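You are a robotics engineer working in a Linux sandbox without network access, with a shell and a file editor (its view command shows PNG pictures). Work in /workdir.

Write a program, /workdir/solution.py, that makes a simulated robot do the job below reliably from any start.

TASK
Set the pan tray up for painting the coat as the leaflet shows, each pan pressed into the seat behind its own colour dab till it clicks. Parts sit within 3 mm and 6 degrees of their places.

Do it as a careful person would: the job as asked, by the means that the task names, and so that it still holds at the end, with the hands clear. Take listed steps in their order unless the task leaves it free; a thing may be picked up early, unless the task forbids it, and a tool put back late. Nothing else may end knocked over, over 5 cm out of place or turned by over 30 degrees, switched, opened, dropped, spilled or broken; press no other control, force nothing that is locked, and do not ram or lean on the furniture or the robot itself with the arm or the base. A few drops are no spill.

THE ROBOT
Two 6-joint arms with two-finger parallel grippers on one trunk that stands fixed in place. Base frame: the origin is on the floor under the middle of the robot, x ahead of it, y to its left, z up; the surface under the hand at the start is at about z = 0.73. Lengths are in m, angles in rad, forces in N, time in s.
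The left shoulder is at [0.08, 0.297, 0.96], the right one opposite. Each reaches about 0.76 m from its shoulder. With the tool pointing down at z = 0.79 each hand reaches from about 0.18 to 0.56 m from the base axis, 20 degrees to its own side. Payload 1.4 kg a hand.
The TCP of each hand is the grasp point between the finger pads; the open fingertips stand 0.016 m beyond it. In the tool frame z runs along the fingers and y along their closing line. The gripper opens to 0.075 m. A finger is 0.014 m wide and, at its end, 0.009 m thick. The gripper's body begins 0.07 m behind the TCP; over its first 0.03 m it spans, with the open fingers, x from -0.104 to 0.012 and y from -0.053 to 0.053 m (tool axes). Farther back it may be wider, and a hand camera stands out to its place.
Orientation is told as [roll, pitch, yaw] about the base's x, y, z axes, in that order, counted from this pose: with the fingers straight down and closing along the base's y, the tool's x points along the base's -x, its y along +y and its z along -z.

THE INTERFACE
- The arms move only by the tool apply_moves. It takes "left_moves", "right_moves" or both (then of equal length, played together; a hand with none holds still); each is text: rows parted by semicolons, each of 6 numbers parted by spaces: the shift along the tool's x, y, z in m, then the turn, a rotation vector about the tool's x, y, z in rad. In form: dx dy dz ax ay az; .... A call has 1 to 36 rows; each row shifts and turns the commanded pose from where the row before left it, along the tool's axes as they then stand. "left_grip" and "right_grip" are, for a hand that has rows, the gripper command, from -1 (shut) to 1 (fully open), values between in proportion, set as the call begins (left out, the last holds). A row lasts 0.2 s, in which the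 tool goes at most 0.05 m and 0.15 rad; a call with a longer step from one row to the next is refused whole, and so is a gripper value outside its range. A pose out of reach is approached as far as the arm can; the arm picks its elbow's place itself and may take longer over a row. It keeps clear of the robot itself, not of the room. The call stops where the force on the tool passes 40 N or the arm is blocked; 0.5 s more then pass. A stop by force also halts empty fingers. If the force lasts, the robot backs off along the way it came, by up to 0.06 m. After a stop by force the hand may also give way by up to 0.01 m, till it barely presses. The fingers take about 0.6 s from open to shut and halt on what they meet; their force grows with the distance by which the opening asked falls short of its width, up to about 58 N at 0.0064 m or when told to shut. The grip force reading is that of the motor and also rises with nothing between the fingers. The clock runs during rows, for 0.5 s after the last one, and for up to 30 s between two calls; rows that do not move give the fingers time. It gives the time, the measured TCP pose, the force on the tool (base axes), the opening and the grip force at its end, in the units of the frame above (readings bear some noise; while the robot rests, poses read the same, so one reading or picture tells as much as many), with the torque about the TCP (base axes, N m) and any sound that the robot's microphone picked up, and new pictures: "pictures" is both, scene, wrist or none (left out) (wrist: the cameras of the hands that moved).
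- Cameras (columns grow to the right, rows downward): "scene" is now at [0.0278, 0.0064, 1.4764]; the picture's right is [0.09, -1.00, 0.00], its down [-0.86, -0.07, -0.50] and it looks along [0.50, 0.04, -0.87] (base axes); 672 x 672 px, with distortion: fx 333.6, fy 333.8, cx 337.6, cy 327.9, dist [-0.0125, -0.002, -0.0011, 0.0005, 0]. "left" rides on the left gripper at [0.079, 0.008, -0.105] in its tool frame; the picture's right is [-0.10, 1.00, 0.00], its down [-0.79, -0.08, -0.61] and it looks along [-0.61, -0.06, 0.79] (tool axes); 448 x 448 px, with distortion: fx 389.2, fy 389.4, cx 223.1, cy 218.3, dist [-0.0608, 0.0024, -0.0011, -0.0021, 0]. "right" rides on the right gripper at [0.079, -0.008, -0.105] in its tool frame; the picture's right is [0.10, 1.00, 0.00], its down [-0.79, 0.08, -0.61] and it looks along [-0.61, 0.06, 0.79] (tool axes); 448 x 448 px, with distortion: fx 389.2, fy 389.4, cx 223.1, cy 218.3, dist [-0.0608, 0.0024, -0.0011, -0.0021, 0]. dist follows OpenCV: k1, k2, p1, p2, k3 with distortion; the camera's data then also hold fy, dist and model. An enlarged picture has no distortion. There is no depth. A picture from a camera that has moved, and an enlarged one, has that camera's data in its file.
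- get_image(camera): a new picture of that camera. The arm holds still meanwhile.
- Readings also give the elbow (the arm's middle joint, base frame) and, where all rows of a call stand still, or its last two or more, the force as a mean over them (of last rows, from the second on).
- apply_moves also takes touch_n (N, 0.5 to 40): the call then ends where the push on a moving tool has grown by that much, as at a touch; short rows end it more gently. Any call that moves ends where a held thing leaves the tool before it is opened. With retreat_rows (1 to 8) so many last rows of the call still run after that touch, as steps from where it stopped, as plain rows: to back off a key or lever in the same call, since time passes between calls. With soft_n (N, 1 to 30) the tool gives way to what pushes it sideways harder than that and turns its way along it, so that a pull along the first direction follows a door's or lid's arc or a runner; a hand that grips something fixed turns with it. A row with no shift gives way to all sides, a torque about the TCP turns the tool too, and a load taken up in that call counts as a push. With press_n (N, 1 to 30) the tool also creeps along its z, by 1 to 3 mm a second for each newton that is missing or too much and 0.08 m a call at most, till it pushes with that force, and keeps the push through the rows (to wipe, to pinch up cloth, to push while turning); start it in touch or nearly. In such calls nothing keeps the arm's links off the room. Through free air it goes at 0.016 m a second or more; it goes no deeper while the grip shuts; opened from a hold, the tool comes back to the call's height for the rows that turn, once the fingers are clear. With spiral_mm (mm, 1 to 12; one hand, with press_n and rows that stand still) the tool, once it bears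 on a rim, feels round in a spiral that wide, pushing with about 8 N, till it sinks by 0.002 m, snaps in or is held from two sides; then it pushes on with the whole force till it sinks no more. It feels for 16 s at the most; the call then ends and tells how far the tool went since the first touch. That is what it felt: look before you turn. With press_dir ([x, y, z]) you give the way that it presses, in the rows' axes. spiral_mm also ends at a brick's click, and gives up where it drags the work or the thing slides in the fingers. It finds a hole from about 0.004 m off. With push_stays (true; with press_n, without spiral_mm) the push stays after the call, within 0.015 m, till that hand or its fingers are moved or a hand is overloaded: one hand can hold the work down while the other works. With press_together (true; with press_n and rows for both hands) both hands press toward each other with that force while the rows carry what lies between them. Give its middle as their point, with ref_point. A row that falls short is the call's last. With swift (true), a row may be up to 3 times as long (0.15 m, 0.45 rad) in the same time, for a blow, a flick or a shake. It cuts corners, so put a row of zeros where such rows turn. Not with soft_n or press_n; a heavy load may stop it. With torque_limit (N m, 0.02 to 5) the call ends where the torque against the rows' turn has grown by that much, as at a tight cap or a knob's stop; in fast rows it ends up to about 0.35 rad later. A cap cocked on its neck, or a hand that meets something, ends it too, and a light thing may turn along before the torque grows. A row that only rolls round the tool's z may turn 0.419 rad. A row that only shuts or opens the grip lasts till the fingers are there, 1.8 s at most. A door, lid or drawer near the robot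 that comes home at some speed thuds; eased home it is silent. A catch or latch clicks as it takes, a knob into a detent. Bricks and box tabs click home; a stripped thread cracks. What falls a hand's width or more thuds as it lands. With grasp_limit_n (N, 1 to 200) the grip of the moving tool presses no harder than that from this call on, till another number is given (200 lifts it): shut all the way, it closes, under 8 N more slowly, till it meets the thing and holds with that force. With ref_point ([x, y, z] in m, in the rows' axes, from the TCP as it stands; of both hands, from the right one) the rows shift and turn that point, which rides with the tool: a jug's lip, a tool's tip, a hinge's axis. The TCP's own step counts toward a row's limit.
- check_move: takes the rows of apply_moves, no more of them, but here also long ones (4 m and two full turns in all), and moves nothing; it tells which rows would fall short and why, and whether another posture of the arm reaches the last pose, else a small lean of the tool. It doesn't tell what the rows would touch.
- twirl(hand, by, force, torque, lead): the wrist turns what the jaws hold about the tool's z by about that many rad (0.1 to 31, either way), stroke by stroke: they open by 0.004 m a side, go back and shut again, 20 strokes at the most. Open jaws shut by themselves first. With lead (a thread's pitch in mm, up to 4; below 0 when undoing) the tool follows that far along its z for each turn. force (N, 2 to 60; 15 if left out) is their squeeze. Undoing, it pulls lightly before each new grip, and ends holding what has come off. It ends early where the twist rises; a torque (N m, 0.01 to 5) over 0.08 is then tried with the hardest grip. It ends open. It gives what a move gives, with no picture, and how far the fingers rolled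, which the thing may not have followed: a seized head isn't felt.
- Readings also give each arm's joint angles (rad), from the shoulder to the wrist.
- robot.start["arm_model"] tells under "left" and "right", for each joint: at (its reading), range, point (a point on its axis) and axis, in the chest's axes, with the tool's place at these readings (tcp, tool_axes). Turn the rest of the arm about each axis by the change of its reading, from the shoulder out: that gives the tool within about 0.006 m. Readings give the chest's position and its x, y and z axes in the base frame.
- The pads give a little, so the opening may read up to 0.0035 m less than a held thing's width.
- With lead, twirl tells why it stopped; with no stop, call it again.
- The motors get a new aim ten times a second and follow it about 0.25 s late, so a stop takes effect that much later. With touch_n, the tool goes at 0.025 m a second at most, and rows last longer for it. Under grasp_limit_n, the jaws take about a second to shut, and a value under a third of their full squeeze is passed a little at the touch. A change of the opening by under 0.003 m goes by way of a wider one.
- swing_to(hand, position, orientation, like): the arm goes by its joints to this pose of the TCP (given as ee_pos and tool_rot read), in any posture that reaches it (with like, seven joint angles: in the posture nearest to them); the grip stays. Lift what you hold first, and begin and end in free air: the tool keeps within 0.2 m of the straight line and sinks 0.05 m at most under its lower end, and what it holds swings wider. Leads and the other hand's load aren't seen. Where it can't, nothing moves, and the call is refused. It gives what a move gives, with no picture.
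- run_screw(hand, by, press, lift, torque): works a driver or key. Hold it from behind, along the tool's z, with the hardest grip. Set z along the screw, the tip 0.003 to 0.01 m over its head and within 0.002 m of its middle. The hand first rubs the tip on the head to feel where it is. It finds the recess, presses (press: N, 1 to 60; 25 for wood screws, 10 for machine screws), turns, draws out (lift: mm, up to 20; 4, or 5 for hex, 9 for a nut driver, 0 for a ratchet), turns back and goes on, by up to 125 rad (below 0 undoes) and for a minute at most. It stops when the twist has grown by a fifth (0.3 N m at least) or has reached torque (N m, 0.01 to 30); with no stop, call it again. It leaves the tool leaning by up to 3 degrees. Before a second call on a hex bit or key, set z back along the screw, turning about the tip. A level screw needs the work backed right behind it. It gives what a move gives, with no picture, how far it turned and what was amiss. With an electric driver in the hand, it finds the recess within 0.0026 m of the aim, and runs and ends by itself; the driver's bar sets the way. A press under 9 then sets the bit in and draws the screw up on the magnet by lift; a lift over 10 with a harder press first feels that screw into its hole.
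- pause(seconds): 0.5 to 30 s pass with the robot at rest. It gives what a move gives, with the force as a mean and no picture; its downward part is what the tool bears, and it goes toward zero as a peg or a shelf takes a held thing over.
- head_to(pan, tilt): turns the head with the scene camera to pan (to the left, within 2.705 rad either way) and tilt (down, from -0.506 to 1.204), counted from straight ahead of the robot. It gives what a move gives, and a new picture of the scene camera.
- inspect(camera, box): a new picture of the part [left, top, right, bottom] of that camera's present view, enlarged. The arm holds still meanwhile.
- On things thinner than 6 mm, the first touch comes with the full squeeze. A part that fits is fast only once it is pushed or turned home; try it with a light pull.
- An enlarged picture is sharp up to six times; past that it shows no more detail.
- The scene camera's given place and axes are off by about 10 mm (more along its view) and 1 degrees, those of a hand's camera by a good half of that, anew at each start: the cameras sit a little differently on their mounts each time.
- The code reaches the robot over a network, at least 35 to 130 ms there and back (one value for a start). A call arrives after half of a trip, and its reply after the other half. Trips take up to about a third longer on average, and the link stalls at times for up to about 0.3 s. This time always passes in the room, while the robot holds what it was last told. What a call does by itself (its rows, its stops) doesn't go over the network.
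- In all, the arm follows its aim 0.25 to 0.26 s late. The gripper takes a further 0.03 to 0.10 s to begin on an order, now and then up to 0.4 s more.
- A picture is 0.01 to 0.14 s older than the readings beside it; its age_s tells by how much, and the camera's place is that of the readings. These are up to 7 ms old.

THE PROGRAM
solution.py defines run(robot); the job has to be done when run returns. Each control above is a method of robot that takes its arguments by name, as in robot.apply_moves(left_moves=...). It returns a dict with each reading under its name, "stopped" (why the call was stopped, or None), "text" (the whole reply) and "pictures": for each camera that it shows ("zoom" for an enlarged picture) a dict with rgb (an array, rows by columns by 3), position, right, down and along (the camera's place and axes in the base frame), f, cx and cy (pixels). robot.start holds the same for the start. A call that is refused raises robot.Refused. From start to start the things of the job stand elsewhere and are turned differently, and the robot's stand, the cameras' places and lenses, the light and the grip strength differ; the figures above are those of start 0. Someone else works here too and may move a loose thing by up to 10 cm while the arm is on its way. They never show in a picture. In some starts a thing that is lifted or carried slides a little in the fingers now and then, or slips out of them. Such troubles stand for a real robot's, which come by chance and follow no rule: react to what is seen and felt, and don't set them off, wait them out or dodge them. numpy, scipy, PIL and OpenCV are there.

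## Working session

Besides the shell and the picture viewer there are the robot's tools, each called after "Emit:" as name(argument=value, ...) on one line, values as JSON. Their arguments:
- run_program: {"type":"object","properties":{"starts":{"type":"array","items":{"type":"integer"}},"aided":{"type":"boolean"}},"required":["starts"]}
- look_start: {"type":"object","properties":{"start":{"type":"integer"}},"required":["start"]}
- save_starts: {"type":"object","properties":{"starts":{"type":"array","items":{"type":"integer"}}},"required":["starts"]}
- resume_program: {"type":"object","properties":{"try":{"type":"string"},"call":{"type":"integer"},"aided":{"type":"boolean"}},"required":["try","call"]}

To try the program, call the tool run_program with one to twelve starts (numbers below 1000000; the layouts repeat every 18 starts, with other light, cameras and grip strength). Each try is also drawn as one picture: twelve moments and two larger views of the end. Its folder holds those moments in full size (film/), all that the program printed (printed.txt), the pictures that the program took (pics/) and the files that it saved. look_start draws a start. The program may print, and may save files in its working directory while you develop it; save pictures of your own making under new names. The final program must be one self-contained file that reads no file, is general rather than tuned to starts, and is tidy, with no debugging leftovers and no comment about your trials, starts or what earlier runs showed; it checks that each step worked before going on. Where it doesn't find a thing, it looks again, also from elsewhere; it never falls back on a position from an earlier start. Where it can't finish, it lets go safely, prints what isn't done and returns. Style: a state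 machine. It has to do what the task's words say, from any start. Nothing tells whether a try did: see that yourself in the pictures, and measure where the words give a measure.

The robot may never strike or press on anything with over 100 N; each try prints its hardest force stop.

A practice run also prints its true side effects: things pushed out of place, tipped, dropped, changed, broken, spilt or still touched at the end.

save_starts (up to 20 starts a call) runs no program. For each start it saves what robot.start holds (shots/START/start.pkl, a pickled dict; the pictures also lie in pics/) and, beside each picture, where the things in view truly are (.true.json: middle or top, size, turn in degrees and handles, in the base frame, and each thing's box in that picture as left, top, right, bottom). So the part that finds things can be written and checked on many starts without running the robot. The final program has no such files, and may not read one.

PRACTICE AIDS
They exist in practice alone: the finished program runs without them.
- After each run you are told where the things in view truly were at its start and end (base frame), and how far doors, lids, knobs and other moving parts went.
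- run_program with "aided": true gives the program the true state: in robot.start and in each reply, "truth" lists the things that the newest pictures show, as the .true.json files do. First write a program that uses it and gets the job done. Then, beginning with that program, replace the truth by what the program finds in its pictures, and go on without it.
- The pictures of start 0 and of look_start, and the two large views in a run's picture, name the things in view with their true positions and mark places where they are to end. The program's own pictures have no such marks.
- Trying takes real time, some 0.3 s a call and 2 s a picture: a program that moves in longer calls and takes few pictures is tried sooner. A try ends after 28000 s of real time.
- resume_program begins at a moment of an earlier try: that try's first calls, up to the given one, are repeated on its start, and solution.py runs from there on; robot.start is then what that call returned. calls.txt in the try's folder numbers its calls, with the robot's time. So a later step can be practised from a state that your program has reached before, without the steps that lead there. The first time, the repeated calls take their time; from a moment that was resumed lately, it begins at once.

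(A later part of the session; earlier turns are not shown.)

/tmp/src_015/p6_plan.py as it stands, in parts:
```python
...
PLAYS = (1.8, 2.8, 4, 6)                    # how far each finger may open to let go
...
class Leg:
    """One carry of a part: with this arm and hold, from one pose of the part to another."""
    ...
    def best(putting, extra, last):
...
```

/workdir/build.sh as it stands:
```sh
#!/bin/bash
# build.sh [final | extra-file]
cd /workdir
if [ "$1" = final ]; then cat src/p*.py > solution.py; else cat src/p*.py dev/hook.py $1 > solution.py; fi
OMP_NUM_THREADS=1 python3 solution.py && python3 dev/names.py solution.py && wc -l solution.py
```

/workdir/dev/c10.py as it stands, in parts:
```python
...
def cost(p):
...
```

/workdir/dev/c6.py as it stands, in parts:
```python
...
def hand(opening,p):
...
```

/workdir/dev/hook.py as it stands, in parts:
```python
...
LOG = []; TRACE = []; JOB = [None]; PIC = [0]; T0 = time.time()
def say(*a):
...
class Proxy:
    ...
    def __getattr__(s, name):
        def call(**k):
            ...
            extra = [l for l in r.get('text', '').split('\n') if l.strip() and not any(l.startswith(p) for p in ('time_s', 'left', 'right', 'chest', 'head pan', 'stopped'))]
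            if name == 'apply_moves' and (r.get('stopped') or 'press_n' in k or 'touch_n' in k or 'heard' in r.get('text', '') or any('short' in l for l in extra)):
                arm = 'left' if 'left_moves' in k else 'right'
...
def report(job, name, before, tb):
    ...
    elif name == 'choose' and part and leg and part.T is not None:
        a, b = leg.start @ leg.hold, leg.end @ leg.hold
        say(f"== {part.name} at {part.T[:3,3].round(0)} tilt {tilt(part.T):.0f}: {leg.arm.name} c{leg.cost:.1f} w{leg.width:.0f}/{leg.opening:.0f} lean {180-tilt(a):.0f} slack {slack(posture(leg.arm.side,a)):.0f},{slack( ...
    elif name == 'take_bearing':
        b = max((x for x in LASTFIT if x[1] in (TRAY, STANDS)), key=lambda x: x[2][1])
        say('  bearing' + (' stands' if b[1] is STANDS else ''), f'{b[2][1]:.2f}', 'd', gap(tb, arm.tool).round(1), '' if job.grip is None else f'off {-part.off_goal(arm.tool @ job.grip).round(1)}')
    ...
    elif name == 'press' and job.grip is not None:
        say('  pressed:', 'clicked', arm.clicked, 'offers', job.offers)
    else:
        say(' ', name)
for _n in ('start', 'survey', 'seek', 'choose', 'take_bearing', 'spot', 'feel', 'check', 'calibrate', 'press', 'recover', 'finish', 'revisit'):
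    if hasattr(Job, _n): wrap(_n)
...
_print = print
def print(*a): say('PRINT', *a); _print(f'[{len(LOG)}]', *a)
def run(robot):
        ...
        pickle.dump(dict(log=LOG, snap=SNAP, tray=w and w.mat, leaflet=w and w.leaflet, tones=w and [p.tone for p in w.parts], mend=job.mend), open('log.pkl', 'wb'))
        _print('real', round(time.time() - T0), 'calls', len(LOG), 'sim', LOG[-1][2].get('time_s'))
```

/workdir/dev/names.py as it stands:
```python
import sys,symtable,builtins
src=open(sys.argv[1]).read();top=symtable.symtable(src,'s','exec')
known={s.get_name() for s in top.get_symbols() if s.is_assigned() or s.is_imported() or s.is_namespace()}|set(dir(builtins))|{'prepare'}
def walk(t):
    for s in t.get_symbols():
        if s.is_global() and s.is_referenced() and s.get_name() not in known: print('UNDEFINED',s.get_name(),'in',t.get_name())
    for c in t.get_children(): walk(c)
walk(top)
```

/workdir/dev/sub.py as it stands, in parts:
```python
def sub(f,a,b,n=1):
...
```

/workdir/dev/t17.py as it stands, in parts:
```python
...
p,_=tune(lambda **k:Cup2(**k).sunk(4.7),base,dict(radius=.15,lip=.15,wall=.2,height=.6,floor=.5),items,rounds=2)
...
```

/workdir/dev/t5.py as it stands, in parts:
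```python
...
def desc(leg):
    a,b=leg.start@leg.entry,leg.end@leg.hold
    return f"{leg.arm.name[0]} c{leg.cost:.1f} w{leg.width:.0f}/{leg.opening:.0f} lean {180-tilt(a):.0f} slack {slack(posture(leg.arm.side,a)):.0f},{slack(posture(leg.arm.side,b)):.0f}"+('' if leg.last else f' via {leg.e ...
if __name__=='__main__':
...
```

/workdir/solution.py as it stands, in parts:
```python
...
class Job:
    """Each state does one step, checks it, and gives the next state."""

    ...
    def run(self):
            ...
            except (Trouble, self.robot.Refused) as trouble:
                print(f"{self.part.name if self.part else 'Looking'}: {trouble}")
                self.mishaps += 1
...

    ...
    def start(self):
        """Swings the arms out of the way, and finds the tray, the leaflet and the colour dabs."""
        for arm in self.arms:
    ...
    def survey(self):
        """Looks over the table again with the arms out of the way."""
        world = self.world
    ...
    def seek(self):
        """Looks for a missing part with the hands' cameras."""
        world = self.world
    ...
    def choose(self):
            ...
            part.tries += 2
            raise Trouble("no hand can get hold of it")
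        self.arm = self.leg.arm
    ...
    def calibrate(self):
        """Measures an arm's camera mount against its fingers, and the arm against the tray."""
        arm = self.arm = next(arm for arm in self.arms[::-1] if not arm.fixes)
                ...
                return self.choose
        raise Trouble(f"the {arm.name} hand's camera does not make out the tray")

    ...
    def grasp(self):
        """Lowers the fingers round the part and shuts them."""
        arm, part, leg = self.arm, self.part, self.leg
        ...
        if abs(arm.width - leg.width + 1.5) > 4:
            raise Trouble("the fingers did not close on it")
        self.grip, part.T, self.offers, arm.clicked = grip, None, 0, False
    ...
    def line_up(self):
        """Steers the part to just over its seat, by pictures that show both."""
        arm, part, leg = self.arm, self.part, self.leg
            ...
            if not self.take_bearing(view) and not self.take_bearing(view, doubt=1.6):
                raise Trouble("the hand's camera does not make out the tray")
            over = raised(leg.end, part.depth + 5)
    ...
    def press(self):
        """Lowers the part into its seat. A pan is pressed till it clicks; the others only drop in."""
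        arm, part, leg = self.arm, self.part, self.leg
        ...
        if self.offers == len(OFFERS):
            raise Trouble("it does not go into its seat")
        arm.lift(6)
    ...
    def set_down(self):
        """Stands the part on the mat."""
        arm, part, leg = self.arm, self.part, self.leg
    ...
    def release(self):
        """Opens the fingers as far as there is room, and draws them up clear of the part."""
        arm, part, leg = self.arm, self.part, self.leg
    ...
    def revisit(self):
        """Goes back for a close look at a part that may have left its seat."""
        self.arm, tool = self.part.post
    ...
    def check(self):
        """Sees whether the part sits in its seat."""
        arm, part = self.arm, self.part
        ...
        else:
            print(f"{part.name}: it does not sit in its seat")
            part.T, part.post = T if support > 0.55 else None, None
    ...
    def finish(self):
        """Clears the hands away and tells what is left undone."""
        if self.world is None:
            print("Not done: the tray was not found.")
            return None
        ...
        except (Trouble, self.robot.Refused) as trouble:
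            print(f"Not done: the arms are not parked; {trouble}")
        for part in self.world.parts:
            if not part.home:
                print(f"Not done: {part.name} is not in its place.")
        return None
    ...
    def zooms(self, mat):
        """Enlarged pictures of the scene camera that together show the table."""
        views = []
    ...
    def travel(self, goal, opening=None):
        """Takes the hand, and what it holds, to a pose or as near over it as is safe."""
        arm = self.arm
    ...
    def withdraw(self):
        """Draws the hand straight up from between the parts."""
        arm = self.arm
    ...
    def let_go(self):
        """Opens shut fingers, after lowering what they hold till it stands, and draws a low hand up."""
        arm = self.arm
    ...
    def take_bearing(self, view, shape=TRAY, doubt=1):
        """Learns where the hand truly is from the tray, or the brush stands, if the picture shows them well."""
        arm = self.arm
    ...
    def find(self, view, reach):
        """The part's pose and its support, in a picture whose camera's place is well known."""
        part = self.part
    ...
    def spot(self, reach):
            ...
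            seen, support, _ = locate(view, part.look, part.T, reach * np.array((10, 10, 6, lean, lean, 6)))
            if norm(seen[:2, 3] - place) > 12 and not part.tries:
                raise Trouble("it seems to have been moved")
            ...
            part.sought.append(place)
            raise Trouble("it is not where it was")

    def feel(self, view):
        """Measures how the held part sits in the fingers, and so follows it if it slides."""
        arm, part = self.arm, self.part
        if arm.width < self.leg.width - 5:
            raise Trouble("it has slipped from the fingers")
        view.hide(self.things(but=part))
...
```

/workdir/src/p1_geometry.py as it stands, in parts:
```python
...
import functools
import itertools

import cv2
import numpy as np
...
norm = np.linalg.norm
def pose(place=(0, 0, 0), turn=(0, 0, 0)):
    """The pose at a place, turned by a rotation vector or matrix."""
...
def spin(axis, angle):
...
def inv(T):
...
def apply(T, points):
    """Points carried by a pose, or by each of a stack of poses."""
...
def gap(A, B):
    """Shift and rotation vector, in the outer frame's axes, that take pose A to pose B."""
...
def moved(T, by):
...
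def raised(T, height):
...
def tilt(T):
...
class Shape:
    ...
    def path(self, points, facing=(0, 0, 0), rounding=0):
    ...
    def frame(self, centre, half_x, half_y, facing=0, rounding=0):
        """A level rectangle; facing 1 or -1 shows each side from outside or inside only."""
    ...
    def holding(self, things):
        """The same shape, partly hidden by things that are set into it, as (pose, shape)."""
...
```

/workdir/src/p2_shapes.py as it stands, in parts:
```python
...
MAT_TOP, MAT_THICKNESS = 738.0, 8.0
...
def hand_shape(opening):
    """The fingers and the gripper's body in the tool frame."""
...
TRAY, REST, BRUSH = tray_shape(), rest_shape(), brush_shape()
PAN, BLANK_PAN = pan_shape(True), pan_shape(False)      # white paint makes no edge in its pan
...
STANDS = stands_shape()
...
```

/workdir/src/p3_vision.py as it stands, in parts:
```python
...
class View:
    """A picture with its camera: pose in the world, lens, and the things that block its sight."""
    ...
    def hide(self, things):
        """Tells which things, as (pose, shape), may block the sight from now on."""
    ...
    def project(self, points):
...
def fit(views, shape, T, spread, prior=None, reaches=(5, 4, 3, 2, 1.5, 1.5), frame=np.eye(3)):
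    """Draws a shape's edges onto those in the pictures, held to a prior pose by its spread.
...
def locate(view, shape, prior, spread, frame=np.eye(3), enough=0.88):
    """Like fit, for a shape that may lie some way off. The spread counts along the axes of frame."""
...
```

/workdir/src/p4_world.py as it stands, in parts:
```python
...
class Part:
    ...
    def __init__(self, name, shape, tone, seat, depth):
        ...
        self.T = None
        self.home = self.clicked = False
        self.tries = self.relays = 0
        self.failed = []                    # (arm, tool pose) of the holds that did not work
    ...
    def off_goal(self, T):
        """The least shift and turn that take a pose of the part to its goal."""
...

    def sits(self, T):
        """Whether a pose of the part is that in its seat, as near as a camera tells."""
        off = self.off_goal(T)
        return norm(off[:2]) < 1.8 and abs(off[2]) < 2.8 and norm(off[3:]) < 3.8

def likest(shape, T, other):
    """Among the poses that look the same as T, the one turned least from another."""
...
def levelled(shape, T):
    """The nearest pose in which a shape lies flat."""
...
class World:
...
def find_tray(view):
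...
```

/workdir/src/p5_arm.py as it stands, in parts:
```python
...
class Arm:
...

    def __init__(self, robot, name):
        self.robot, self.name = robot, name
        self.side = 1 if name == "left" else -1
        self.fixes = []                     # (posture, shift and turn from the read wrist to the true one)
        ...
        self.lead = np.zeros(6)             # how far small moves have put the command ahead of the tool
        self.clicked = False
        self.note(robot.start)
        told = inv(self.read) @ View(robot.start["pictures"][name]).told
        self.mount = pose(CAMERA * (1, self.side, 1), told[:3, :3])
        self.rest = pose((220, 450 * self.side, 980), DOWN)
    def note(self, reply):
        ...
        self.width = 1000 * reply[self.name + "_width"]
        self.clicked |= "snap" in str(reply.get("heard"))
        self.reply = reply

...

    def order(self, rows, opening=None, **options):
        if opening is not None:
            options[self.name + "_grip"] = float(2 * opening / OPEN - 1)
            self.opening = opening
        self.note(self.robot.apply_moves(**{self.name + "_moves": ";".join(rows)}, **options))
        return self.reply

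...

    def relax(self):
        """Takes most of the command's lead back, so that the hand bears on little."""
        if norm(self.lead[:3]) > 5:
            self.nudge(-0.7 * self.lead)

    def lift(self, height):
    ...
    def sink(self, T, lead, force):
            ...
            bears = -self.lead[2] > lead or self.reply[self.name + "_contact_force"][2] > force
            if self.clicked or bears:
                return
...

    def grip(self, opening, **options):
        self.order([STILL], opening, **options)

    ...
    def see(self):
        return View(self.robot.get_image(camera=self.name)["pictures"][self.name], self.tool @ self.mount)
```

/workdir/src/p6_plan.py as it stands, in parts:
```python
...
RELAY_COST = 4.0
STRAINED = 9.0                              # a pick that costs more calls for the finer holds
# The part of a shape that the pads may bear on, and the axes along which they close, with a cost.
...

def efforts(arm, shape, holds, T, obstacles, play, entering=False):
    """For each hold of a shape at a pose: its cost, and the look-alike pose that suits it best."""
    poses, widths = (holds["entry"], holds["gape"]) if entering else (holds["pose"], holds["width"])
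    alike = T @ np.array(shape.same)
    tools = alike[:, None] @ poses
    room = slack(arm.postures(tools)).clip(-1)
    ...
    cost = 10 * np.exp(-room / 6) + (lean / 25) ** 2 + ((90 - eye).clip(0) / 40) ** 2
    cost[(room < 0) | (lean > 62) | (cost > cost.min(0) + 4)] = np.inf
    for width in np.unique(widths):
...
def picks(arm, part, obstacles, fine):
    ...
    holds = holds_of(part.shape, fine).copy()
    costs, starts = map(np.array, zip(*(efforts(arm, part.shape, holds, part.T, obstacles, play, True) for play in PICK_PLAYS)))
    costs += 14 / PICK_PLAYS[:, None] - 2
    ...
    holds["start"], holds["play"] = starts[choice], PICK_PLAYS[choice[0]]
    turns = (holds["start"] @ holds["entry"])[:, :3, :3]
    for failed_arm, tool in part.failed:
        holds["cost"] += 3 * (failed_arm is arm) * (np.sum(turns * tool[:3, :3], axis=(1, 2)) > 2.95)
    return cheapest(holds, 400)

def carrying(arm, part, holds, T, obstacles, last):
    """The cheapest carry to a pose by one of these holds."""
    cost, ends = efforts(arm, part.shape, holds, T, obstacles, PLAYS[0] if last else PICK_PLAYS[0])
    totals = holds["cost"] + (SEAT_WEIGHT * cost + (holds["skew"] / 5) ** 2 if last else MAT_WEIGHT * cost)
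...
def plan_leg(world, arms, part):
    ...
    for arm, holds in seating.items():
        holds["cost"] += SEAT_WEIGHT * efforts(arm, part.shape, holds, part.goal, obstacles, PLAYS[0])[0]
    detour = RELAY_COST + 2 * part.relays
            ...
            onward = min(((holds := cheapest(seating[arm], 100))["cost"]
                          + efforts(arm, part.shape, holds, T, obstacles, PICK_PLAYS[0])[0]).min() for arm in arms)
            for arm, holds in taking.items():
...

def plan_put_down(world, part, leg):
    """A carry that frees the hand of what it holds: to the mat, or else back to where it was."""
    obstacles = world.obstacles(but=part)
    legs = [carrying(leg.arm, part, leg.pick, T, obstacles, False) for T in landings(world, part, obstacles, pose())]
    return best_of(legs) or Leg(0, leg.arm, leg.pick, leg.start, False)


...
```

```bash
cd /workdir/runs; grep -h "  sink\|pressed\|== " 015_start0/trace.txt | sed -n 1,75p | cut -c1-130
```

```text
[10 t53.9] == pan 1 of the back row at [472. 336. 745.] tilt 0: left c3.5 w34/48 lean 0 slack 38,23 
[40 t102.9]   sink 12 miss [ 0.8 -0.5  5. ] lead [ -2.7   4.1 -21.8] Fz 6.9
[43 t107.9]   pressed: clicked False offers 1
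[50 t116.7]   sink 6 miss [ 0.1 -0.1  1.9] lead [ 0.2  1.  -6.4] Fz -1.3
[51 t117.7]   pressed: clicked True offers 1
[54 t120.6] == pan 2 of the back row at [324. 219. 745.] tilt 0: left c4.3 w34/48 lean 10 slack 38,26 
[77 t157.8]   sink 8 miss [ 0.5  0.7 -1.2] lead [-1.4 -1.9 -4.6] Fz -1.3
[78 t158.9]   pressed: clicked True offers 0
[82 t163.1] == pan 3 of the back row at [398. 277. 745.] tilt 0: left c6.7 w34/48 lean 20 slack 28,30 
[112 t207.9]   sink 15 miss [-0.1 -0.7 -2.2] lead [ -0.9   1.9 -22. ] Fz 7.8
[117 t215.0]   sink 4 miss [ 0.1  0.1 -0.6] lead [ -0.9   1.7 -33.4] Fz 11.6
[119 t218.0]   pressed: clicked False offers 1
[135 t238.4]   sink 12 miss [ 1.9 -0.9  1.4] lead [ -8.4   2.5 -20.2] Fz 4.9
[138 t243.2]   pressed: clicked False offers 2
[154 t264.9]   sink 11 miss [0.6 0.8 1. ] lead [ -2.8  -0.6 -21.7] Fz 7.1
[159 t272.3]   sink 4 miss [-0.3 -0.1 -0.2] lead [ -2.4   0.5 -33.5] Fz 10.3
[161 t275.2]   pressed: clicked False offers 3
[181 t302.6]   sink 14 miss [ 0.5 -0.5 -1.9] lead [ -0.9   2.4 -20.5] Fz 3.6
[187 t310.3]   sink 5 miss [ 0.7 -0.5 -0.7] lead [ -3.2   3.6 -34.8] Fz 11.2
[189 t313.2]   pressed: clicked False offers 4
[207 t337.5]   sink 13 miss [ 0.3 -0.4 -1.7] lead [ -3.8  -0.7 -20.7] Fz 4.0
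[213 t346.5]   sink 5 miss [-0.2 -1.  -0.8] lead [ -4.2   0.4 -34.9] Fz 9.7
[215 t349.4]   pressed: clicked False offers 5
[231 t372.2]   sink 12 miss [ 1.7 -0.3 -1.4] lead [ -6.1   1.8 -22.4] Fz 2.8
[236 t379.8]   sink 4 miss [ 0.7 -0.9 -1. ] lead [ -7.4   3.6 -33.5] Fz 8.1
[238 t382.8]   pressed: clicked False offers 6
[252 t402.6]   sink 8 miss [ 0.7 -0.3 -1.4] lead [ -5.1   1.6 -21.7] Fz 4.1
[257 t410.2]   sink 4 miss [ 0.1 -0.3 -0.7] lead [ -5.3   2.5 -33. ] Fz 8.1
[259 t413.2]   pressed: clicked False offers 7
[274 t434.5]   sink 10 miss [ 1.  -0.2 -1.7] lead [ -3.7   1.  -22.2] Fz 5.3
[279 t442.2]   sink 4 miss [ 0.3 -0.9 -0.8] lead [ -4.4   3.1 -33.4] Fz 7.1
[280 t443.7]   pressed: clicked False offers 8
[293 t462.2]   sink 8 miss [ 1.6 -0.3  7.1] lead [ -5.2  -0.2 -12.5] Fz 9.9
[300 t471.4] == pan 3 of the back row at [399. 281. 745.] tilt 0: left c6.7 w24/38 lean 20 slack 43,50 
[321 t507.3]   sink 6 miss [ 0.1  1.1 -1.8] lead [ 0.3 -2.1  0.1] Fz 1.1
[321 t507.3]   pressed: clicked True offers 0
[325 t511.4] == pan 4 of the back row at [398. 335. 745.] tilt 0: left c6.9 w24/38 lean 20 slack 43,32 
[351 t547.8]   sink 13 miss [ 1.9 -0.1  1.2] lead [ -7.9   1.7 -20.5] Fz 7.3
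[354 t552.1]   pressed: clicked False offers 1
[369 t570.8]   sink 12 miss [ 1.5 -1.   1.1] lead [ -7.3   3.5 -21.2] Fz 5.0
[372 t575.0]   pressed: clicked False offers 2
[384 t589.3]   sink 11 miss [ 0.7 -0.6  1. ] lead [ -5.1   1.6 -21.1] Fz 5.7
[387 t593.7]   pressed: clicked False offers 3
[402 t611.2]   sink 9 miss [ 0.6 -0.4 -1.9] lead [ -4.6   0.5 -15.2] Fz 3.8
[403 t612.5]   pressed: clicked True offers 3
[406 t615.5] == pan 5 of the back row at [399. 219. 745.] tilt 1: left c10.8 w24/38 lean 20 slack 45,11 
[442 t661.2]   sink 16 miss [ 1.3 -0.5  2.8] lead [ -6.9   0.8 -22.1] Fz 7.1
[445 t664.4]   pressed: clicked False offers 1
[455 t675.4]   sink 9 miss [ 1.6 -0.8  3.4] lead [ -5.6   1.5 -21.3] Fz 5.2
[458 t678.6]   pressed: clicked False offers 2
[469 t691.1]   sink 10 miss [ 0.9 -0.4  3. ] lead [ -4.    3.1 -21. ] Fz 6.0
[472 t694.3]   pressed: clicked False offers 3
[483 t705.2]   sink 8 miss [0.2 0.1 0.1] lead [-0.6 -1.2 -7.2] Fz 0.0
[484 t706.3]   pressed: clicked True offers 3
[487 t709.5] == pan 1 of the front row at [467. 203. 745.] tilt 0: left c2.7 w24/38 lean 0 slack 37,34 
[512 t740.8]   sink 12 miss [ 1.2 -0.3  2.6] lead [ -6.    4.3 -20.4] Fz 8.0
[515 t744.8]   pressed: clicked False offers 1
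[527 t757.9]   sink 11 miss [ 0.2  0.  -1.9] lead [ -1.1   1.4 -17.1] Fz 6.0
[528 t759.1]   pressed: clicked True offers 1
[531 t762.1] == pan 2 of the front row at [324. 276. 745.] tilt 0: left c3.2 w34/48 lean 0 slack 38,35 
[562 t806.3]   sink 16 miss [ 1.  -0.2 -6. ] lead [ -5.4   2.5 -22. ] Fz 9.1
[567 t812.7]   sink 4 miss [ 0.  -0.1 -0.5] lead [ -5.4   2.7 -33.5] Fz 13.5
[569 t815.6]   pressed: clicked False offers 1
[591 t842.1]   sink 18 miss [ 0.9 -0.2 -6.1] lead [ -4.3   2.2 -21.9] Fz 8.2
[596 t848.6]   sink 4 miss [-0.  -0.3 -0.7] lead [ -4.3   3.  -33.2] Fz 11.4
[598 t851.6]   pressed: clicked False offers 2
[617 t874.9]   sink 16 miss [ 0.6 -0.6 -6.5] lead [ -4.3   2.2 -22.3] Fz 7.9
[622 t881.4]   sink 4 miss [ 0.1  0.1 -0.7] lead [ -4.6   1.6 -33.6] Fz 10.3
[624 t884.4]   pressed: clicked False offers 3
[642 t906.9]   sink 15 miss [ 0.7 -0.8 -6.1] lead [ -2.9   2.3 -21.3] Fz 6.0
[647 t913.7]   sink 4 miss [ 0.3 -0.5 -0.1] lead [ -3.7   2.7 -33.2] Fz 8.6
[649 t916.6]   pressed: clicked False offers 4
[666 t937.3]   sink 14 miss [-0.1 -0.4 -6.3] lead [ -2.4   1.9 -21.3] Fz 4.8
[671 t943.9]   sink 4 miss [ 0.3  0.4 -0.7] lead [ -2.6   1.7 -32.6] Fz 9.1
[673 t946.9]   pressed: clicked False offers 5
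```

```bash
cd /workdir; cp -r src /tmp/src_pre016; cat dev/sub.py; cat > src/p7_job.py <<'EOF'


# ----------------------------------------------------------------------------- the state machine

HEAD_AIMS = [(0.0, 1.05), (-0.15, 0.95), (0.15, 1.15)]
LOOKOUTS = [(-250, -1), (230, 1), (-20, 1), (-480, -1)]     # along the mat, and which arm looks from there
TRIES = 10                                  # mishaps with one part before it is given up
# Where a part is offered to its seat, one after the other: along the tool's x and y.
OFFERS = [(0, 0), (0, 0), (-1.5, 0), (1.5, 0), (0, 1.5), (0, -1.5), (-3, 0), (3, 0)]
ARM_ERROR = (10, 10, 6, 1.7, 1.7, 1.7)      # how far a hand may be from where it is thought to be
# How far a part may be from where it is thought to be in the tool frame.
JUST_GRASPED, CARRIED, SLID = (0.7, 0.7, 0.7, 1, 1, 1), (0.7, 0.1, 0.7, 0.15, 1, 0.15), (3, 0.3, 3, 0.3, 4, 0.3)


class Job:
    """Each state does one step, checks it, and gives the next state."""

    def __init__(self, robot):
        self.robot = robot
        self.arms = [Arm(name, robot.start, self.call) for name in ("left", "right")]
        self.world = self.part = self.leg = self.arm = self.scene = None
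        self.mend = pose()                  # takes the scene camera's told pose to its true one
        self.grip = None                    # the pose of the held part in the tool frame
        self.offers = 0                     # how often the held part has missed its seat
        self.catches = 0                    # how many hold a pan, by the sounds
        self.mishaps = 0                    # since the last part went home
        self.surveyed = False               # whether the table was looked over since a part was last moved

    def run(self):
        state = self.start
        while state:
            try:
                state = state()
            except Trouble as trouble:
                print(f"{self.part.name if self.part else 'Looking'}: {trouble}")
                self.mishaps += 1
                state = self.recover if self.world and self.mishaps < 3 * TRIES else self.finish

    def call(self, control, **arguments):
        """Uses a control of the robot, and listens: a pan snaps into its catch, and pops out of it."""
        try:
            reply = getattr(self.robot, control)(**arguments)
        except self.robot.Refused as refusal:
            raise Trouble(f"{control} was refused: {refusal}") from None
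        for sound in re.findall("snap|pop", str(reply.get("heard"))) if self.world else []:
            self.catches += 1 if sound == "snap" else -1
            if sound == "pop":
                for part in self.world.parts:
                    part.fast = False
            elif self.part and self.part.shape is PAN:
                self.part.clicked = self.part.fast = True
        return reply

    # States.

    def start(self):
        """Swings the arms out of the way, and finds the tray, the leaflet and the colour dabs."""
        for arm in self.arms:
            arm.follow([arm.rest])
        for pan, down in HEAD_AIMS:
            self.scene = View(self.call("head_to", pan=pan, tilt=down)["pictures"]["scene"])
            rough = find_tray(self.scene)
            if rough is None:
                continue
            views = self.zooms(rough)
            seen = refine_tray(views, rough)
            if seen is None:
                continue
            tray = pose((*seen[:2, 3], MAT_TOP), Z * gap(pose(), seen)[5])
            self.mend = tray @ inv(seen)
            for view in views + [self.scene]:
                view.camera = self.mend @ view.told
                take_light(view, tray)
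            self.world = World(tray, find_leaflet(views, tray), read_dabs(views[0], tray))
            self.world.search(views)
            return self.choose
        return self.finish

    def survey(self):
        """Looks over the table again with the arms out of the way."""
        world = self.world
        self.park()
        views = self.zooms(world.mat)
        world.follow_tray(views)
        for part in world.parts:
            if part.T is not None and not part.clicked:
                world.track(views, part)
        world.search(views)
        self.surveyed = True
        return self.choose

    def seek(self):
        """Looks for a missing part with the hands' cameras."""
        world = self.world
        for along, side in LOOKOUTS:
            self.arm = next(arm for arm in self.arms if arm.side == side)
            self.park(but=self.arm)
            x, y, _ = world.mat[:3, 3]
            self.travel(pose((max(x - 170, 280), y + along, MAT_TOP + 170), DOWN), OPEN)
            view = self.arm.see()
            self.take_bearing(view)
            take_light(view, world.mat)
            view.hide(self.things(but=world.parts))
            world.search([view])
            if self.part.T is not None:
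                break
        return self.choose

    def choose(self):
        """Takes the leaflet's next step, and plans how to carry its part. A loose pan comes first."""
        self.part = self.leg = None
        if not all(arm.fixes for arm in self.arms):
            return self.calibrate
        due = self.doubted()[::-1] + [part for part in self.world.parts if not part.home]
        part = self.part = next((part for part in due if part.tries < TRIES), None)
        if part is None:
            return self.finish if self.surveyed else self.survey
        if part.T is None:
            part.tries += 1
            return self.seek if self.surveyed and part.tries % 2 else self.survey
        if part.post:
            return self.revisit
        self.leg = plan_leg(self.world, self.arms, part)
        if self.leg is None:
            part.tries += 2
            raise Trouble("no hand can get hold of it")
        self.arm = self.leg.arm
        self.park(but=self.arm)
        return self.approach

    def calibrate(self):
        """Measures an arm's camera mount against its fingers, and the arm against the tray."""
        arm = self.arm = next(arm for arm in self.arms[::-1] if not arm.fixes)
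        self.park(but=arm)
        x, y, _ = self.world.tray[:3, 3]
        for ahead, aside in ((0, 20), (-25, 50), (-10, -20)):
            self.travel(pose((min(x - 50, 440) + ahead, y + aside * arm.side, MAT_TOP + 90), DOWN), OPEN)
            view = arm.see()
            arm.mount = find_mount(view, arm.mount, arm.width)
            view.camera = arm.tool @ arm.mount
            if any(self.take_bearing(view, doubt=doubt) for doubt in (1, 1.6, 2.2)):
                return self.choose
        raise Trouble(f"the {arm.name} hand's camera does not make out the tray")

    def approach(self):
        """Brings the hand over the part and finds the part there. If it lies otherwise, the plan is void."""
        part, leg = self.part, self.leg
        self.travel(raised(leg.start @ leg.entry, 38), leg.opening)
        if not self.spot(reach=1):
            part.tries += 1
            return self.survey
        off = gap(leg.start, likest(part.shape, part.T, leg.start))
        if (norm(off[:3]) > 4 or norm(off[3:]) > 6) and part.tries % 2 == 0:
            part.tries += 1
            return self.choose
        return self.grasp

    def grasp(self):
        """Lowers the fingers round the part and shuts them."""
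        arm, part, leg = self.arm, self.part, self.leg
        aim = likest(part.shape, part.T, leg.start) @ leg.entry
        tips = apply(aim, np.array([(7, 0, 16), (-7, 0, 16)]))[:, 2].min()
        arm.steer(raised(aim, apply(part.T, part.bulk)[:, 2].max() + 6 - tips), 2, 4)
        if not self.spot(reach=0.3):
            raise Trouble("it is not where it was")
        leg.start = likest(part.shape, part.T, leg.start)
        arm.steer(leg.start @ leg.entry, min(1.5, leg.play / 3), 0.9)
        miss = gap(inv(leg.entry), inv(arm.tool) @ leg.start)
        arm.grip(0)
        self.surveyed = False
        if abs(arm.width - leg.width + 1.5) > 4:
            raise Trouble("the fingers did not close on it")
        self.grip, part.T, self.offers = moved(inv(leg.hold), miss * (1, 0, 1, 0, 1, 0)), None, 0
        return self.carry

    def carry(self):
        """Lifts the part, sees how it sits in the fingers, and takes it to over its next place."""
        arm, leg = self.arm, self.leg
        arm.lift(18)
        self.feel(arm.see(), JUST_GRASPED)
        self.travel(self.seating())
        return self.line_up if leg.last else self.set_down

    def line_up(self):
        """Steers the part to just over its seat, by pictures that show both."""
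        arm, part, leg = self.arm, self.part, self.leg
        for _ in range(5):
            view = arm.see()
            self.feel(view)
            if not self.take_bearing(view) and not self.take_bearing(view, doubt=1.6):
                raise Trouble("the hand's camera does not make out the tray")
            miss = gap(arm.tool @ self.grip, raised(leg.end, part.depth + 5))
            if norm(miss[:2]) < 2.5 and abs(miss[2]) < 4.5 and norm(miss[3:]) < 2.5:
                break
            arm.steer(raised(self.seating(), part.depth + 5), 1.2, 3)
        return self.press

    def press(self):
        """Lowers the part into its seat. A pan is pressed till it clicks; the others only drop in."""
        arm, part = self.arm, self.part
        aim = self.seating()
        arm.sink(pose(aim[:3, :2] @ OFFERS[self.offers] * (1, 1, 0)) @ aim, 18 if part.shape is PAN else 14, 12)
        if part.fast:
            arm.relax(9)
            return self.release
        view = arm.see()
        self.feel(view, depth=part.depth)
        sunk = self.take_bearing(view) and -part.off_goal(arm.tool @ self.grip)[2] < part.depth / 2
        arm.relax(4)
        if sunk or part.fast:
            return self.release
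        self.offers += 1
        if self.offers == len(OFFERS):
            raise Trouble("it does not go into its seat")
        arm.lift(6)
        return self.line_up

    def set_down(self):
        """Stands the part on the mat."""
        arm, part, leg = self.arm, self.part, self.leg
        self.feel(arm.see())
        aim = leg.end @ inv(self.grip)
        arm.follow([raised(aim, 10)], 10)
        arm.sink(aim, 12, 10)
        arm.relax(4)
        part.relays += 1
        part.clicked = part.fast = False
        return self.release

    def release(self):
        """Opens the fingers as far as there is room, and draws them up clear of the part."""
        arm, part, leg = self.arm, self.part, self.leg
        obstacles = self.world.obstacles()
        tool = leg.end @ inv(self.grip)
        room = [clearance(obstacles, raised(tool, 2)[None], hand_cloud(leg.width + 2 * play), 2)[0] for play in PLAYS]
        part.T, self.grip = leg.end, None
        arm.grip(leg.width + 2 * max(play for play, left in zip(PLAYS, room) if left >= min(room[0], 1.5)))
        self.withdraw()
        return self.check if leg.last else self.survey

    def revisit(self):
        """Goes back for a close look at a part that may have left its seat."""
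        self.arm, tool = self.part.post
        self.park(but=self.arm)
        self.travel(tool, OPEN)
        return self.check

    def check(self):
        """Sees whether the part sits in its seat."""
        arm, part = self.arm, self.part
        view = arm.see()
        known = self.take_bearing(view)
        T, support = self.find(view, 2)
        seen, part.post = known and support > 0.55, (arm, arm.tool)
        part.home = part.clicked and part not in self.doubted() if part.shape is PAN else seen and part.sits(T)
        if part.home:
            part.T, self.mishaps = part.goal, 0
        elif part.shape is PAN and (part.sits(T, 2) if seen else part.clicked):
            return self.secure
        else:
            print(f"{part.name}: it does not sit in its seat")
            part.T, part.post, part.clicked = T if support > 0.55 else None, None, False
            part.tries += 1
        return self.choose

    def secure(self):
        """Presses on a pan in its seat with the shut fingertips. If it was loose, it clicks."""
        arm, part = self.arm, self.part
        aim = plan_push(self.world, arm, part)
        self.travel(raised(aim, 20), PUSH_OPENING)
        if not self.take_bearing(arm.see()):
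            raise Trouble("the hand's camera does not make out the tray")
        arm.steer(raised(aim, 6), 2, 3)
        arm.sink(aim, 22, 14)
        part.home = part.fast = part.clicked
        arm.relax(4)
        self.withdraw()
        part.tries += 1
        if not part.clicked:
            print(f"{part.name}: it does not click")
            part.post = None
        return self.choose

    def recover(self):
        """Frees the hand after a mishap: what it still holds is stood on the mat."""
        arm, part, leg = self.arm, self.part, self.leg
        if part:
            part.tries += 1
        if self.grip is not None and arm.width > leg.width - 5:
            if part.fast:
                return self.release
            part.failed.append((arm, leg.end @ leg.hold))
            arm.lift(18)
            self.leg = plan_put_down(self.world, part, leg, self.grip)
            self.travel(self.leg.end @ inv(self.grip))
            return self.set_down
        if leg and self.grip is None:
            part.failed.append((arm, leg.start @ leg.entry))
        self.grip = None
        if arm:
            self.let_go()
        return self.survey

    def finish(self):
        """Clears the hands away and tells what is left undone."""
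        if self.world is None:
            print("Not done: the tray was not found.")
            return None
        try:
            if self.arm:
                self.let_go()
            self.park()
        except Trouble as trouble:
            print(f"Not done: the arms are not parked; {trouble}")
        for part in self.world.parts:
            if not part.home:
                print(f"Not done: {part.name} is not in its place.")
        if self.catches < sum(part.clicked for part in self.world.parts):
            print("Not done: a pan has popped out of its catch.")
        return None

    # Helpers.

    def doubted(self):
        """If a catch has let go: the pans that have clicked, but not since."""
        clicked = [part for part in self.world.parts if part.clicked]
        return [part for part in clicked if not part.fast and self.catches < len(clicked)]

    def zooms(self, mat):
        """Enlarged pictures of the scene camera that together show the table."""
        views = []
        for spot in ((0, 160, 0), (30, -290, 0)):
            middle = self.scene.project(apply(mat, np.array([spot])))[0].clip(135, self.scene.size - 135)
            box = [int(edge) for edge in np.r_[middle - 135, middle + 135]]
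            view = View(self.call("inspect", camera="scene", box=box)["pictures"]["zoom"])
            view.camera = self.mend @ view.told
            take_light(view, mat)
            views.append(view)
        return views

    def park(self, but=None):
        for arm in self.arms:
            if arm is not but and norm(arm.tool[:3, 3] - arm.rest[:3, 3]) > 40:
                arm.follow(arm.route(arm.rest, self.world.obstacles(), hand_cloud(arm.width), 18))

    def travel(self, goal, opening=None):
        """Takes the hand, and what it holds, to a pose or as near over it as is safe."""
        arm = self.arm
        if self.grip is None:
            cloud, margin = np.r_[hand_cloud(arm.width), hand_cloud(opening)], 18
        else:
            cloud, margin = np.r_[hand_cloud(arm.width), np.insert(apply(self.grip, self.part.bulk), 3, 0, axis=1)], 12
        arm.follow(arm.route(goal, self.world.obstacles(), cloud, margin), opening=opening)

    def seating(self):
        """The tool's pose that puts the part, as it now sits in the fingers, in its next place."""
        tool = (self.leg.end @ inv(self.grip))[None]
        room = clearance(self.world.obstacles(), tool, hand_cloud(self.leg.width + 2), 1)[0]
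        if slack(self.arm.postures(tool))[0] < -2 or room < -1.5:
            raise Trouble("it sits badly in the fingers")
        return tool[0]

    def withdraw(self):
        """Draws the hand straight up from between the parts."""
        arm = self.arm
        clear = arm.tool[2, 3] + 26
        for _ in range(3):
            if arm.tool[2, 3] < clear:
                arm.lift(clear + 5 - arm.tool[2, 3])

    def let_go(self):
        """Opens shut fingers, after lowering what they hold till it stands, and draws a low hand up."""
        arm = self.arm
        if self.grip is not None:
            arm.sink(arm.tool, 12, 10)
        arm.relax(4)
        if arm.opening == 0 and arm.width > 3:
            arm.grip(arm.width + 7)
        if arm.tool[2, 3] < MAT_TOP + 70:
            self.withdraw()

    def things(self, but):
        """The hand and the parts, as (pose, shape), save for some parts."""
        arm = self.arm
        found = [(arm.tool, hand_shape(arm.width + 3))]
        found += [(part.T, part.shape) for part in self.world.parts if part.T is not None and part not in but]
        if self.grip is not None and self.part not in but:
            found.append((arm.tool @ self.grip, self.part.shape))
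        return found

    def take_bearing(self, view, stands=False, doubt=1):
        """Learns where the hand truly is from the tray, or the brush stands, if the picture shows them well."""
        arm, world = self.arm, self.world
        seated = [part for part in world.parts if part.home]
        shape, known, least = ((STANDS, world.mat, 0.6) if stands else
                               (TRAY.holding([(part.seat, part.shape) for part in seated]), world.tray, 0.72))
        view.hide(self.things(but=seated))
        T, support, _ = locate(view, shape, known, doubt * np.array(ARM_ERROR))
        if support > least:
            arm.learn(known @ inv(T) @ arm.tool)
            view.camera = arm.tool @ arm.mount
        return support > least

    def find(self, view, reach):
        """The part's pose and its support, in a picture whose camera's place is well known."""
        part = self.part
        view.hide(self.things(but=[part]))
        seated = norm(part.off_goal(part.T)[:3]) < 12
        if part.shape is BRUSH:
            T = likest(BRUSH, pose((*part.T[:2, 3], part.goal[2, 3]), part.T[:3, :3]), part.T) if seated else part.T
            return locate(view, BRUSH, T, (reach, reach, 0.1, 0.1, 0.1, 2))[:2]
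        return locate(view, part.look.sunk(part.depth) if seated else part.look, part.T, (reach, reach, 4, 5, 5, 5))[:2]

    def spot(self, reach):
        """Whether the part is under the hand. With no better landmark near, it tells where the hand truly is."""
        arm, part, world = self.arm, self.part, self.world
        view, place = arm.see(), part.T[:2, 3]
        on_stands = part.shape is BRUSH and part.T[2, 3] > MAT_TOP + 10
        if self.take_bearing(view) if world.on_tray(part.T) else on_stands and self.take_bearing(view, stands=True):
            part.T, support = self.find(view, 5 * reach)
        else:
            view.hide(self.things(but=[part]))
            lean = 7 if world.uneven(part, part.T) else 1.5
            seen, support, _ = locate(view, part.look, part.T, reach * np.array((10, 10, 6, lean, lean, 6)))
            if norm(seen[:2, 3] - place) > 12 and not self.surveyed:
                return False
            if support > 0.45:
                part.T = world.laid(part, pose((*place, 0), seen[:3, :3]))
                arm.learn(part.T @ inv(seen) @ arm.tool)
        if support <= 0.45:
            part.T = None
            part.sought.append(place)
        return support > 0.45

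    def feel(self, view, spread=CARRIED, depth=0):
        """Measures how the held part sits in the fingers, and so follows it if it slides."""
        arm, part = self.arm, self.part
        if arm.width < self.leg.width - 5:
            raise Trouble("it has slipped from the fingers")
        view.hide(self.things(but=[part]))
        held, look, axes = arm.tool @ self.grip, part.look, arm.tool[:3, :3]
        if part.shape is BRUSH:
            spread, axes = (0.3, 1.5, 0.1, 0.1, 0.3, 1.5), levelled(BRUSH, held)[:3, :3]
        elif depth:
            look = look.sunk(depth)
        seen, support, _ = fit([view], look, held, spread, frame=axes)
        if support < 0.8:
            slid, better, _ = locate(view, look, held, SLID, arm.tool[:3, :3])
            seen = slid if better > support + 0.13 else seen
        self.grip = inv(arm.tool) @ seen


def run(robot):
    Job(robot).run()
EOF
cd dev; python3 - <<'EOF'
from sub import sub
sub('p1','import itertools\n','import itertools\nimport re\n')
sub('p4','''        self.home = self.clicked = False
''','''        self.home = False
        self.clicked = self.fast = False    # a pan: whether it has clicked in, and no catch has let go since
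''')
sub('p4','''    def sits(self, T):
        """Whether a pose of the part is that in its seat, as near as a camera tells."""
        off = self.off_goal(T)
''','''    def sits(self, T, leeway=1):
        """Whether a pose of the part is that in its seat, as near as a camera tells."""
        off = self.off_goal(T) / leeway
''')
sub('p5','''    def __init__(self, robot, name):
        self.robot, self.name = robot, name
''','''    def __init__(self, name, start, call):
        self.name, self.call = name, call
''')
sub('p5','''        self.clicked = False
        self.note(robot.start)
        told = inv(self.read) @ View(robot.start["pictures"][name]).told
''','''        self.note(start)
        told = inv(self.read) @ View(start["pictures"][name]).told
''')
sub('p5','''        self.clicked |= "snap" in str(reply.get("heard"))
''','')
sub('p5','''self.note(self.robot.apply_moves(**{self.name + "_moves": ";".join(rows)}, **options))''','''self.note(self.call("apply_moves", **{self.name + "_moves": ";".join(rows)}, **options))''')
sub('p5','''    def order(self, rows, opening=None, **options):
        if opening is not None:
            options[self.name + "_grip"] = float(2 * opening / OPEN - 1)
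            self.opening = opening
        self.note(self.call("apply_moves", **{self.name + "_moves": ";".join(rows)}, **options))
''','''    def order(self, rows, opening=None):
        orders = {self.name + "_moves": ";".join(rows)}
        if opening is not None:
            orders[self.name + "_grip"] = float(2 * min(opening / OPEN, 1) - 1)
            self.opening = opening
        self.note(self.call("apply_moves", **orders))
''')
sub('p5','''    def relax(self):
        """Takes most of the command's lead back, so that the hand bears on little."""
        if norm(self.lead[:3]) > 5:
            self.nudge(-0.7 * self.lead)
''','''    def relax(self, left):
        """Takes the command's lead back till so much is left, so that the hand bears on little."""
        lead = norm(self.lead[:3])
        if lead > left + 2:
            self.nudge((left / lead - 1) * self.lead)
''')
sub('p5','''            if self.clicked or bears:''','''            if bears or "snap" in str(self.reply.get("heard")):''')
sub('p5','''    def grip(self, opening, **options):
        self.order([STILL], opening, **options)''','''    def grip(self, opening):
        self.order([STILL], opening)''')
sub('p5','''self.robot.get_image(camera=self.name)''','''self.call("get_image", camera=self.name)''')
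sub('p6','''def efforts(arm, shape, holds, T, obstacles, play, entering=False):
    """For each hold of a shape at a pose: its cost, and the look-alike pose that suits it best."""
    poses, widths = (holds["entry"], holds["gape"]) if entering else (holds["pose"], holds["width"])
    alike = T @ np.array(shape.same)
''','''def efforts(arm, part, holds, T, obstacles, play, entering=False):
    """For each hold of a part at a pose: its cost, and the look-alike pose that suits it best."""
    poses, widths = (holds["entry"], holds["gape"]) if entering else (holds["pose"], holds["width"])
    alike = T @ np.array(part.shape.same)
''')
sub('p6','''    cost[(room < 0)''','''    for tool in (tool for failed_arm, tool in part.failed if failed_arm is arm):
        near = norm(tools[..., :3, 3] - tool[:3, 3], axis=-1) < 25
        cost += 3 * near * (np.sum(tools[..., :3, :3] * tool[:3, :3], axis=(-2, -1)) > 2.95)
    cost[(room < 0)''')
sub('p6','''efforts(arm, part.shape, holds, part.T,''','''efforts(arm, part, holds, part.T,''')
sub('p6','''    turns = (holds["start"] @ holds["entry"])[:, :3, :3]
    for failed_arm, tool in part.failed:
        holds["cost"] += 3 * (failed_arm is arm) * (np.sum(turns * tool[:3, :3], axis=(1, 2)) > 2.95)
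''','')
sub('p6','''efforts(arm, part.shape, holds, T, obstacles, PLAYS[0] if''','''efforts(arm, part, holds, T, obstacles, PLAYS[0] if''')
sub('p6','''efforts(arm, part.shape, holds, part.goal,''','''efforts(arm, part, holds, part.goal,''')
sub('p6','''+ efforts(arm, part.shape, holds, T,''','''+ efforts(arm, part, holds, T,''')
sub('p6','''def plan_put_down(world, part, leg):
    """A carry that frees the hand of what it holds: to the mat, or else back to where it was."""
    obstacles = world.obstacles(but=part)
    legs = [carrying(leg.arm, part, leg.pick, T, obstacles, False) for T in landings(world, part, obstacles, pose())]
    return best_of(legs) or Leg(0, leg.arm, leg.pick, leg.start, False)
''','''def plan_put_down(world, part, leg, grip):
    """A carry that frees the hand of what it holds: to the mat, or else back to where it was."""
    obstacles, hold = world.obstacles(but=part), leg.pick.copy()
    hold["pose"] = inv(grip)
    legs = [carrying(leg.arm, part, hold, T, obstacles, False) for T in landings(world, part, obstacles, pose())]
    return best_of(legs) or Leg(0, leg.arm, hold, leg.start, False)


def plan_push(world, arm, part):
    """A tool pose with the lowest spot of the shut fingertips on the middle of a seated pan."""
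    pushes = np.zeros(22, HOLD)
    pushes["pose"] = [pose(Z * PAN.half[2], Z * yaw) @ spin(Y, 180 + lean) @ pose((7 * np.sign(lean), 0, -16))
                      for yaw in (0, 90) for lean in range(-50, 51, 10)]
    pushes["width"] = PUSH_OPENING
    leg = best_of([carrying(arm, part, pushes, part.goal, world.obstacles(but=part), True)])
    if leg is None:
        raise Trouble("the fingertips cannot get at it")
    return leg.end @ leg.hold
''')
sub('p6','''STRAINED = 9.0 ''','''PUSH_OPENING = 4.0
STRAINED = 9.0 ''')
EOF
python3 - <<'EOF'
import sys; sys.path.insert(0,'/workdir/dev')
import numpy as np
exec(open('/workdir/src/p1_geometry.py').read())
for lean in (-30,30):
    H=spin(Y,180+lean)@pose((7*np.sign(lean),0,-16))
    print(lean, apply(H,np.array([(7,0,16),(-7,0,16),(0,0,0)])).round(2))
EOF
```

```text
def sub(f,a,b,n=1):
    import glob
    f=glob.glob('/workdir/src/'+f+'*')[0]
    s=open(f).read(); assert s.count(a)==n,(f,a,s.count(a)); open(f,'w').write(s.replace(a,b))
-30 [[ 0.    0.    0.  ]
 [12.12  0.    7.  ]
 [-1.94  0.   17.36]]
30 [[-12.12   0.     7.  ]
 [  0.     0.     0.  ]
 [  1.94   0.    17.36]]
```

```bash
cd /workdir/dev; python3 - <<'EOF'
from sub import sub
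sub('p7','''> 12 and not self.surveyed:''','''> 12 and not part.tries:''')
s=open('hook.py').read()
s=s.replace("a, b = leg.start @ leg.hold, leg.end @ leg.hold","a, b = leg.start @ leg.entry, leg.end @ leg.hold")
s=s.replace("lean {180-tilt(a):.0f} slack","lean {180-tilt(a):.0f},{180-tilt(b):.0f} slack")
s=s.replace("if x[1] in (TRAY, STANDS))","if x[1] is STANDS or (x[1].half == TRAY.half).all())")
s=s.replace("'clicked', arm.clicked,","'clicked', part.fast,")
s=s.replace("'finish', 'revisit')","'finish', 'revisit', 'secure', 'approach')")
s=s.replace("""    else:
        say(' ', name)""","""    elif name == 'approach':
        pass
    elif name == 'secure':
        say('  secure', part.name, 'catches', job.catches, 'clicked', sum(p.clicked for p in job.world.parts))
    else:
        say(' ', name)""")
s=s.replace("""            if name == 'apply_moves' and (r.get('stopped')""","""            if name != 'apply_moves' and r.get('heard'): say('  HEARD', name, r['heard'])
            if name == 'apply_moves' and (r.get('stopped')""")
s=s.replace("_print('real', round(time.time() - T0), 'calls', len(LOG), 'sim', LOG[-1][2].get('time_s'))","_print('real', round(time.time() - T0), 'cpu', round(time.process_time()), 'calls', len(LOG), 'catches', job.catches, 'pops', sum('pop' in str(l[2].get('heard')) for l in LOG))")
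open('hook.py','w').write(s)
EOF
cd ..; ./build.sh; cat dev/t5.py | head -40; cat dev/x1.py
```

```text
1853 solution.py
from t1 import *
class FR: pass
def true_world(s):
    log,tr=survey(s);TR=pose(np.r_[np.array(tr['pan tray'][0]['centre'][:2])*1000,738])
    _,leaf,Ts=pickle.load(open(f'/tmp/world{s}.pkl','rb'))
    w=World(TR,leaf,[WHITE]*10)
    for i,p in enumerate(w.parts):
        t=tr[truename(i,p)][1 if i==11 else 0];p.T=truthpose(t)
        if 3<t['tilt']<60:
            tips=pose(p.T[:3,3])@TIPS@pose(turn=p.T[:3,:3]);tips=tips[abs(tilt(tips)-t['tilt'])<2.1];p.T=tips[w.rise(p,tips).argmin()]
    r=FR();r.start=log[0][2]
    return w,[Arm(r,'left'),Arm(r,'right')]
def desc(leg):
    a,b=leg.start@leg.entry,leg.end@leg.hold
    return f"{leg.arm.name[0]} c{leg.cost:.1f} w{leg.width:.0f}/{leg.opening:.0f} lean {180-tilt(a):.0f} slack {slack(posture(leg.arm.side,a)):.0f},{slack(posture(leg.arm.side,b)):.0f}"+('' if leg.last else f' via {leg.end[:2,3].round(0)}')
if __name__=='__main__':
  for s in map(int,sys.argv[1:]):
    w,arms=true_world(s);print('L',s,w.tray[:2,3]);t0=time.time();out=[]
    for i,p in enumerate(w.parts):
        o=f'{i}:';t1=time.time()
        for k in range(3):
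            leg=plan_leg(w,arms,p)
            if leg is None: o+=f' NONE {p.T[:3,3]}';break
            o+=' ['+desc(leg)+']';p.T=leg.end;p.relays+=1
            if leg.last: break
        p.T=p.goal
        if 'via' in o or 'NONE' in o or leg.cost>11 or len(sys.argv)==2: print('  ',o,f't{time.time()-t1:.0f}',flush=True)
    print('  t',round(time.time()-t0,1))
def prepare(job):
    f=Job.choose
    def g(j):
        for i,p in enumerate(j.world.parts):
            if i not in (0,1,3,5,11,12,13,14): p.tries=99
        return f(j)
    Job.choose=g
```

```bash
cd /workdir; cat > dev/x2.py <<'EOF'
def prepare(job):
    f=Job.choose
    def g(j):
        for i,p in enumerate(j.world.parts):
            if i not in (0,1,2): p.tries=99
        return f(j)
    Job.choose=g
    r=Job.release
    def h(j):
        i=j.world.parts.index(j.part)
        if j.part.fast and i in (0,2):
            for k in range(10):
                if not j.part.fast: break
                j.arm.nudge(np.array([0,0,1.5,0,0,0.]))
                say('  pull',k,j.arm.lead[:3].round(1),j.arm.reply[j.arm.name+'_contact_force'],j.arm.read[2,3].round(1))
        return r(j)
    Job.release=h
EOF
./build.sh dev/x2.py
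```

```text
1870 solution.py
```

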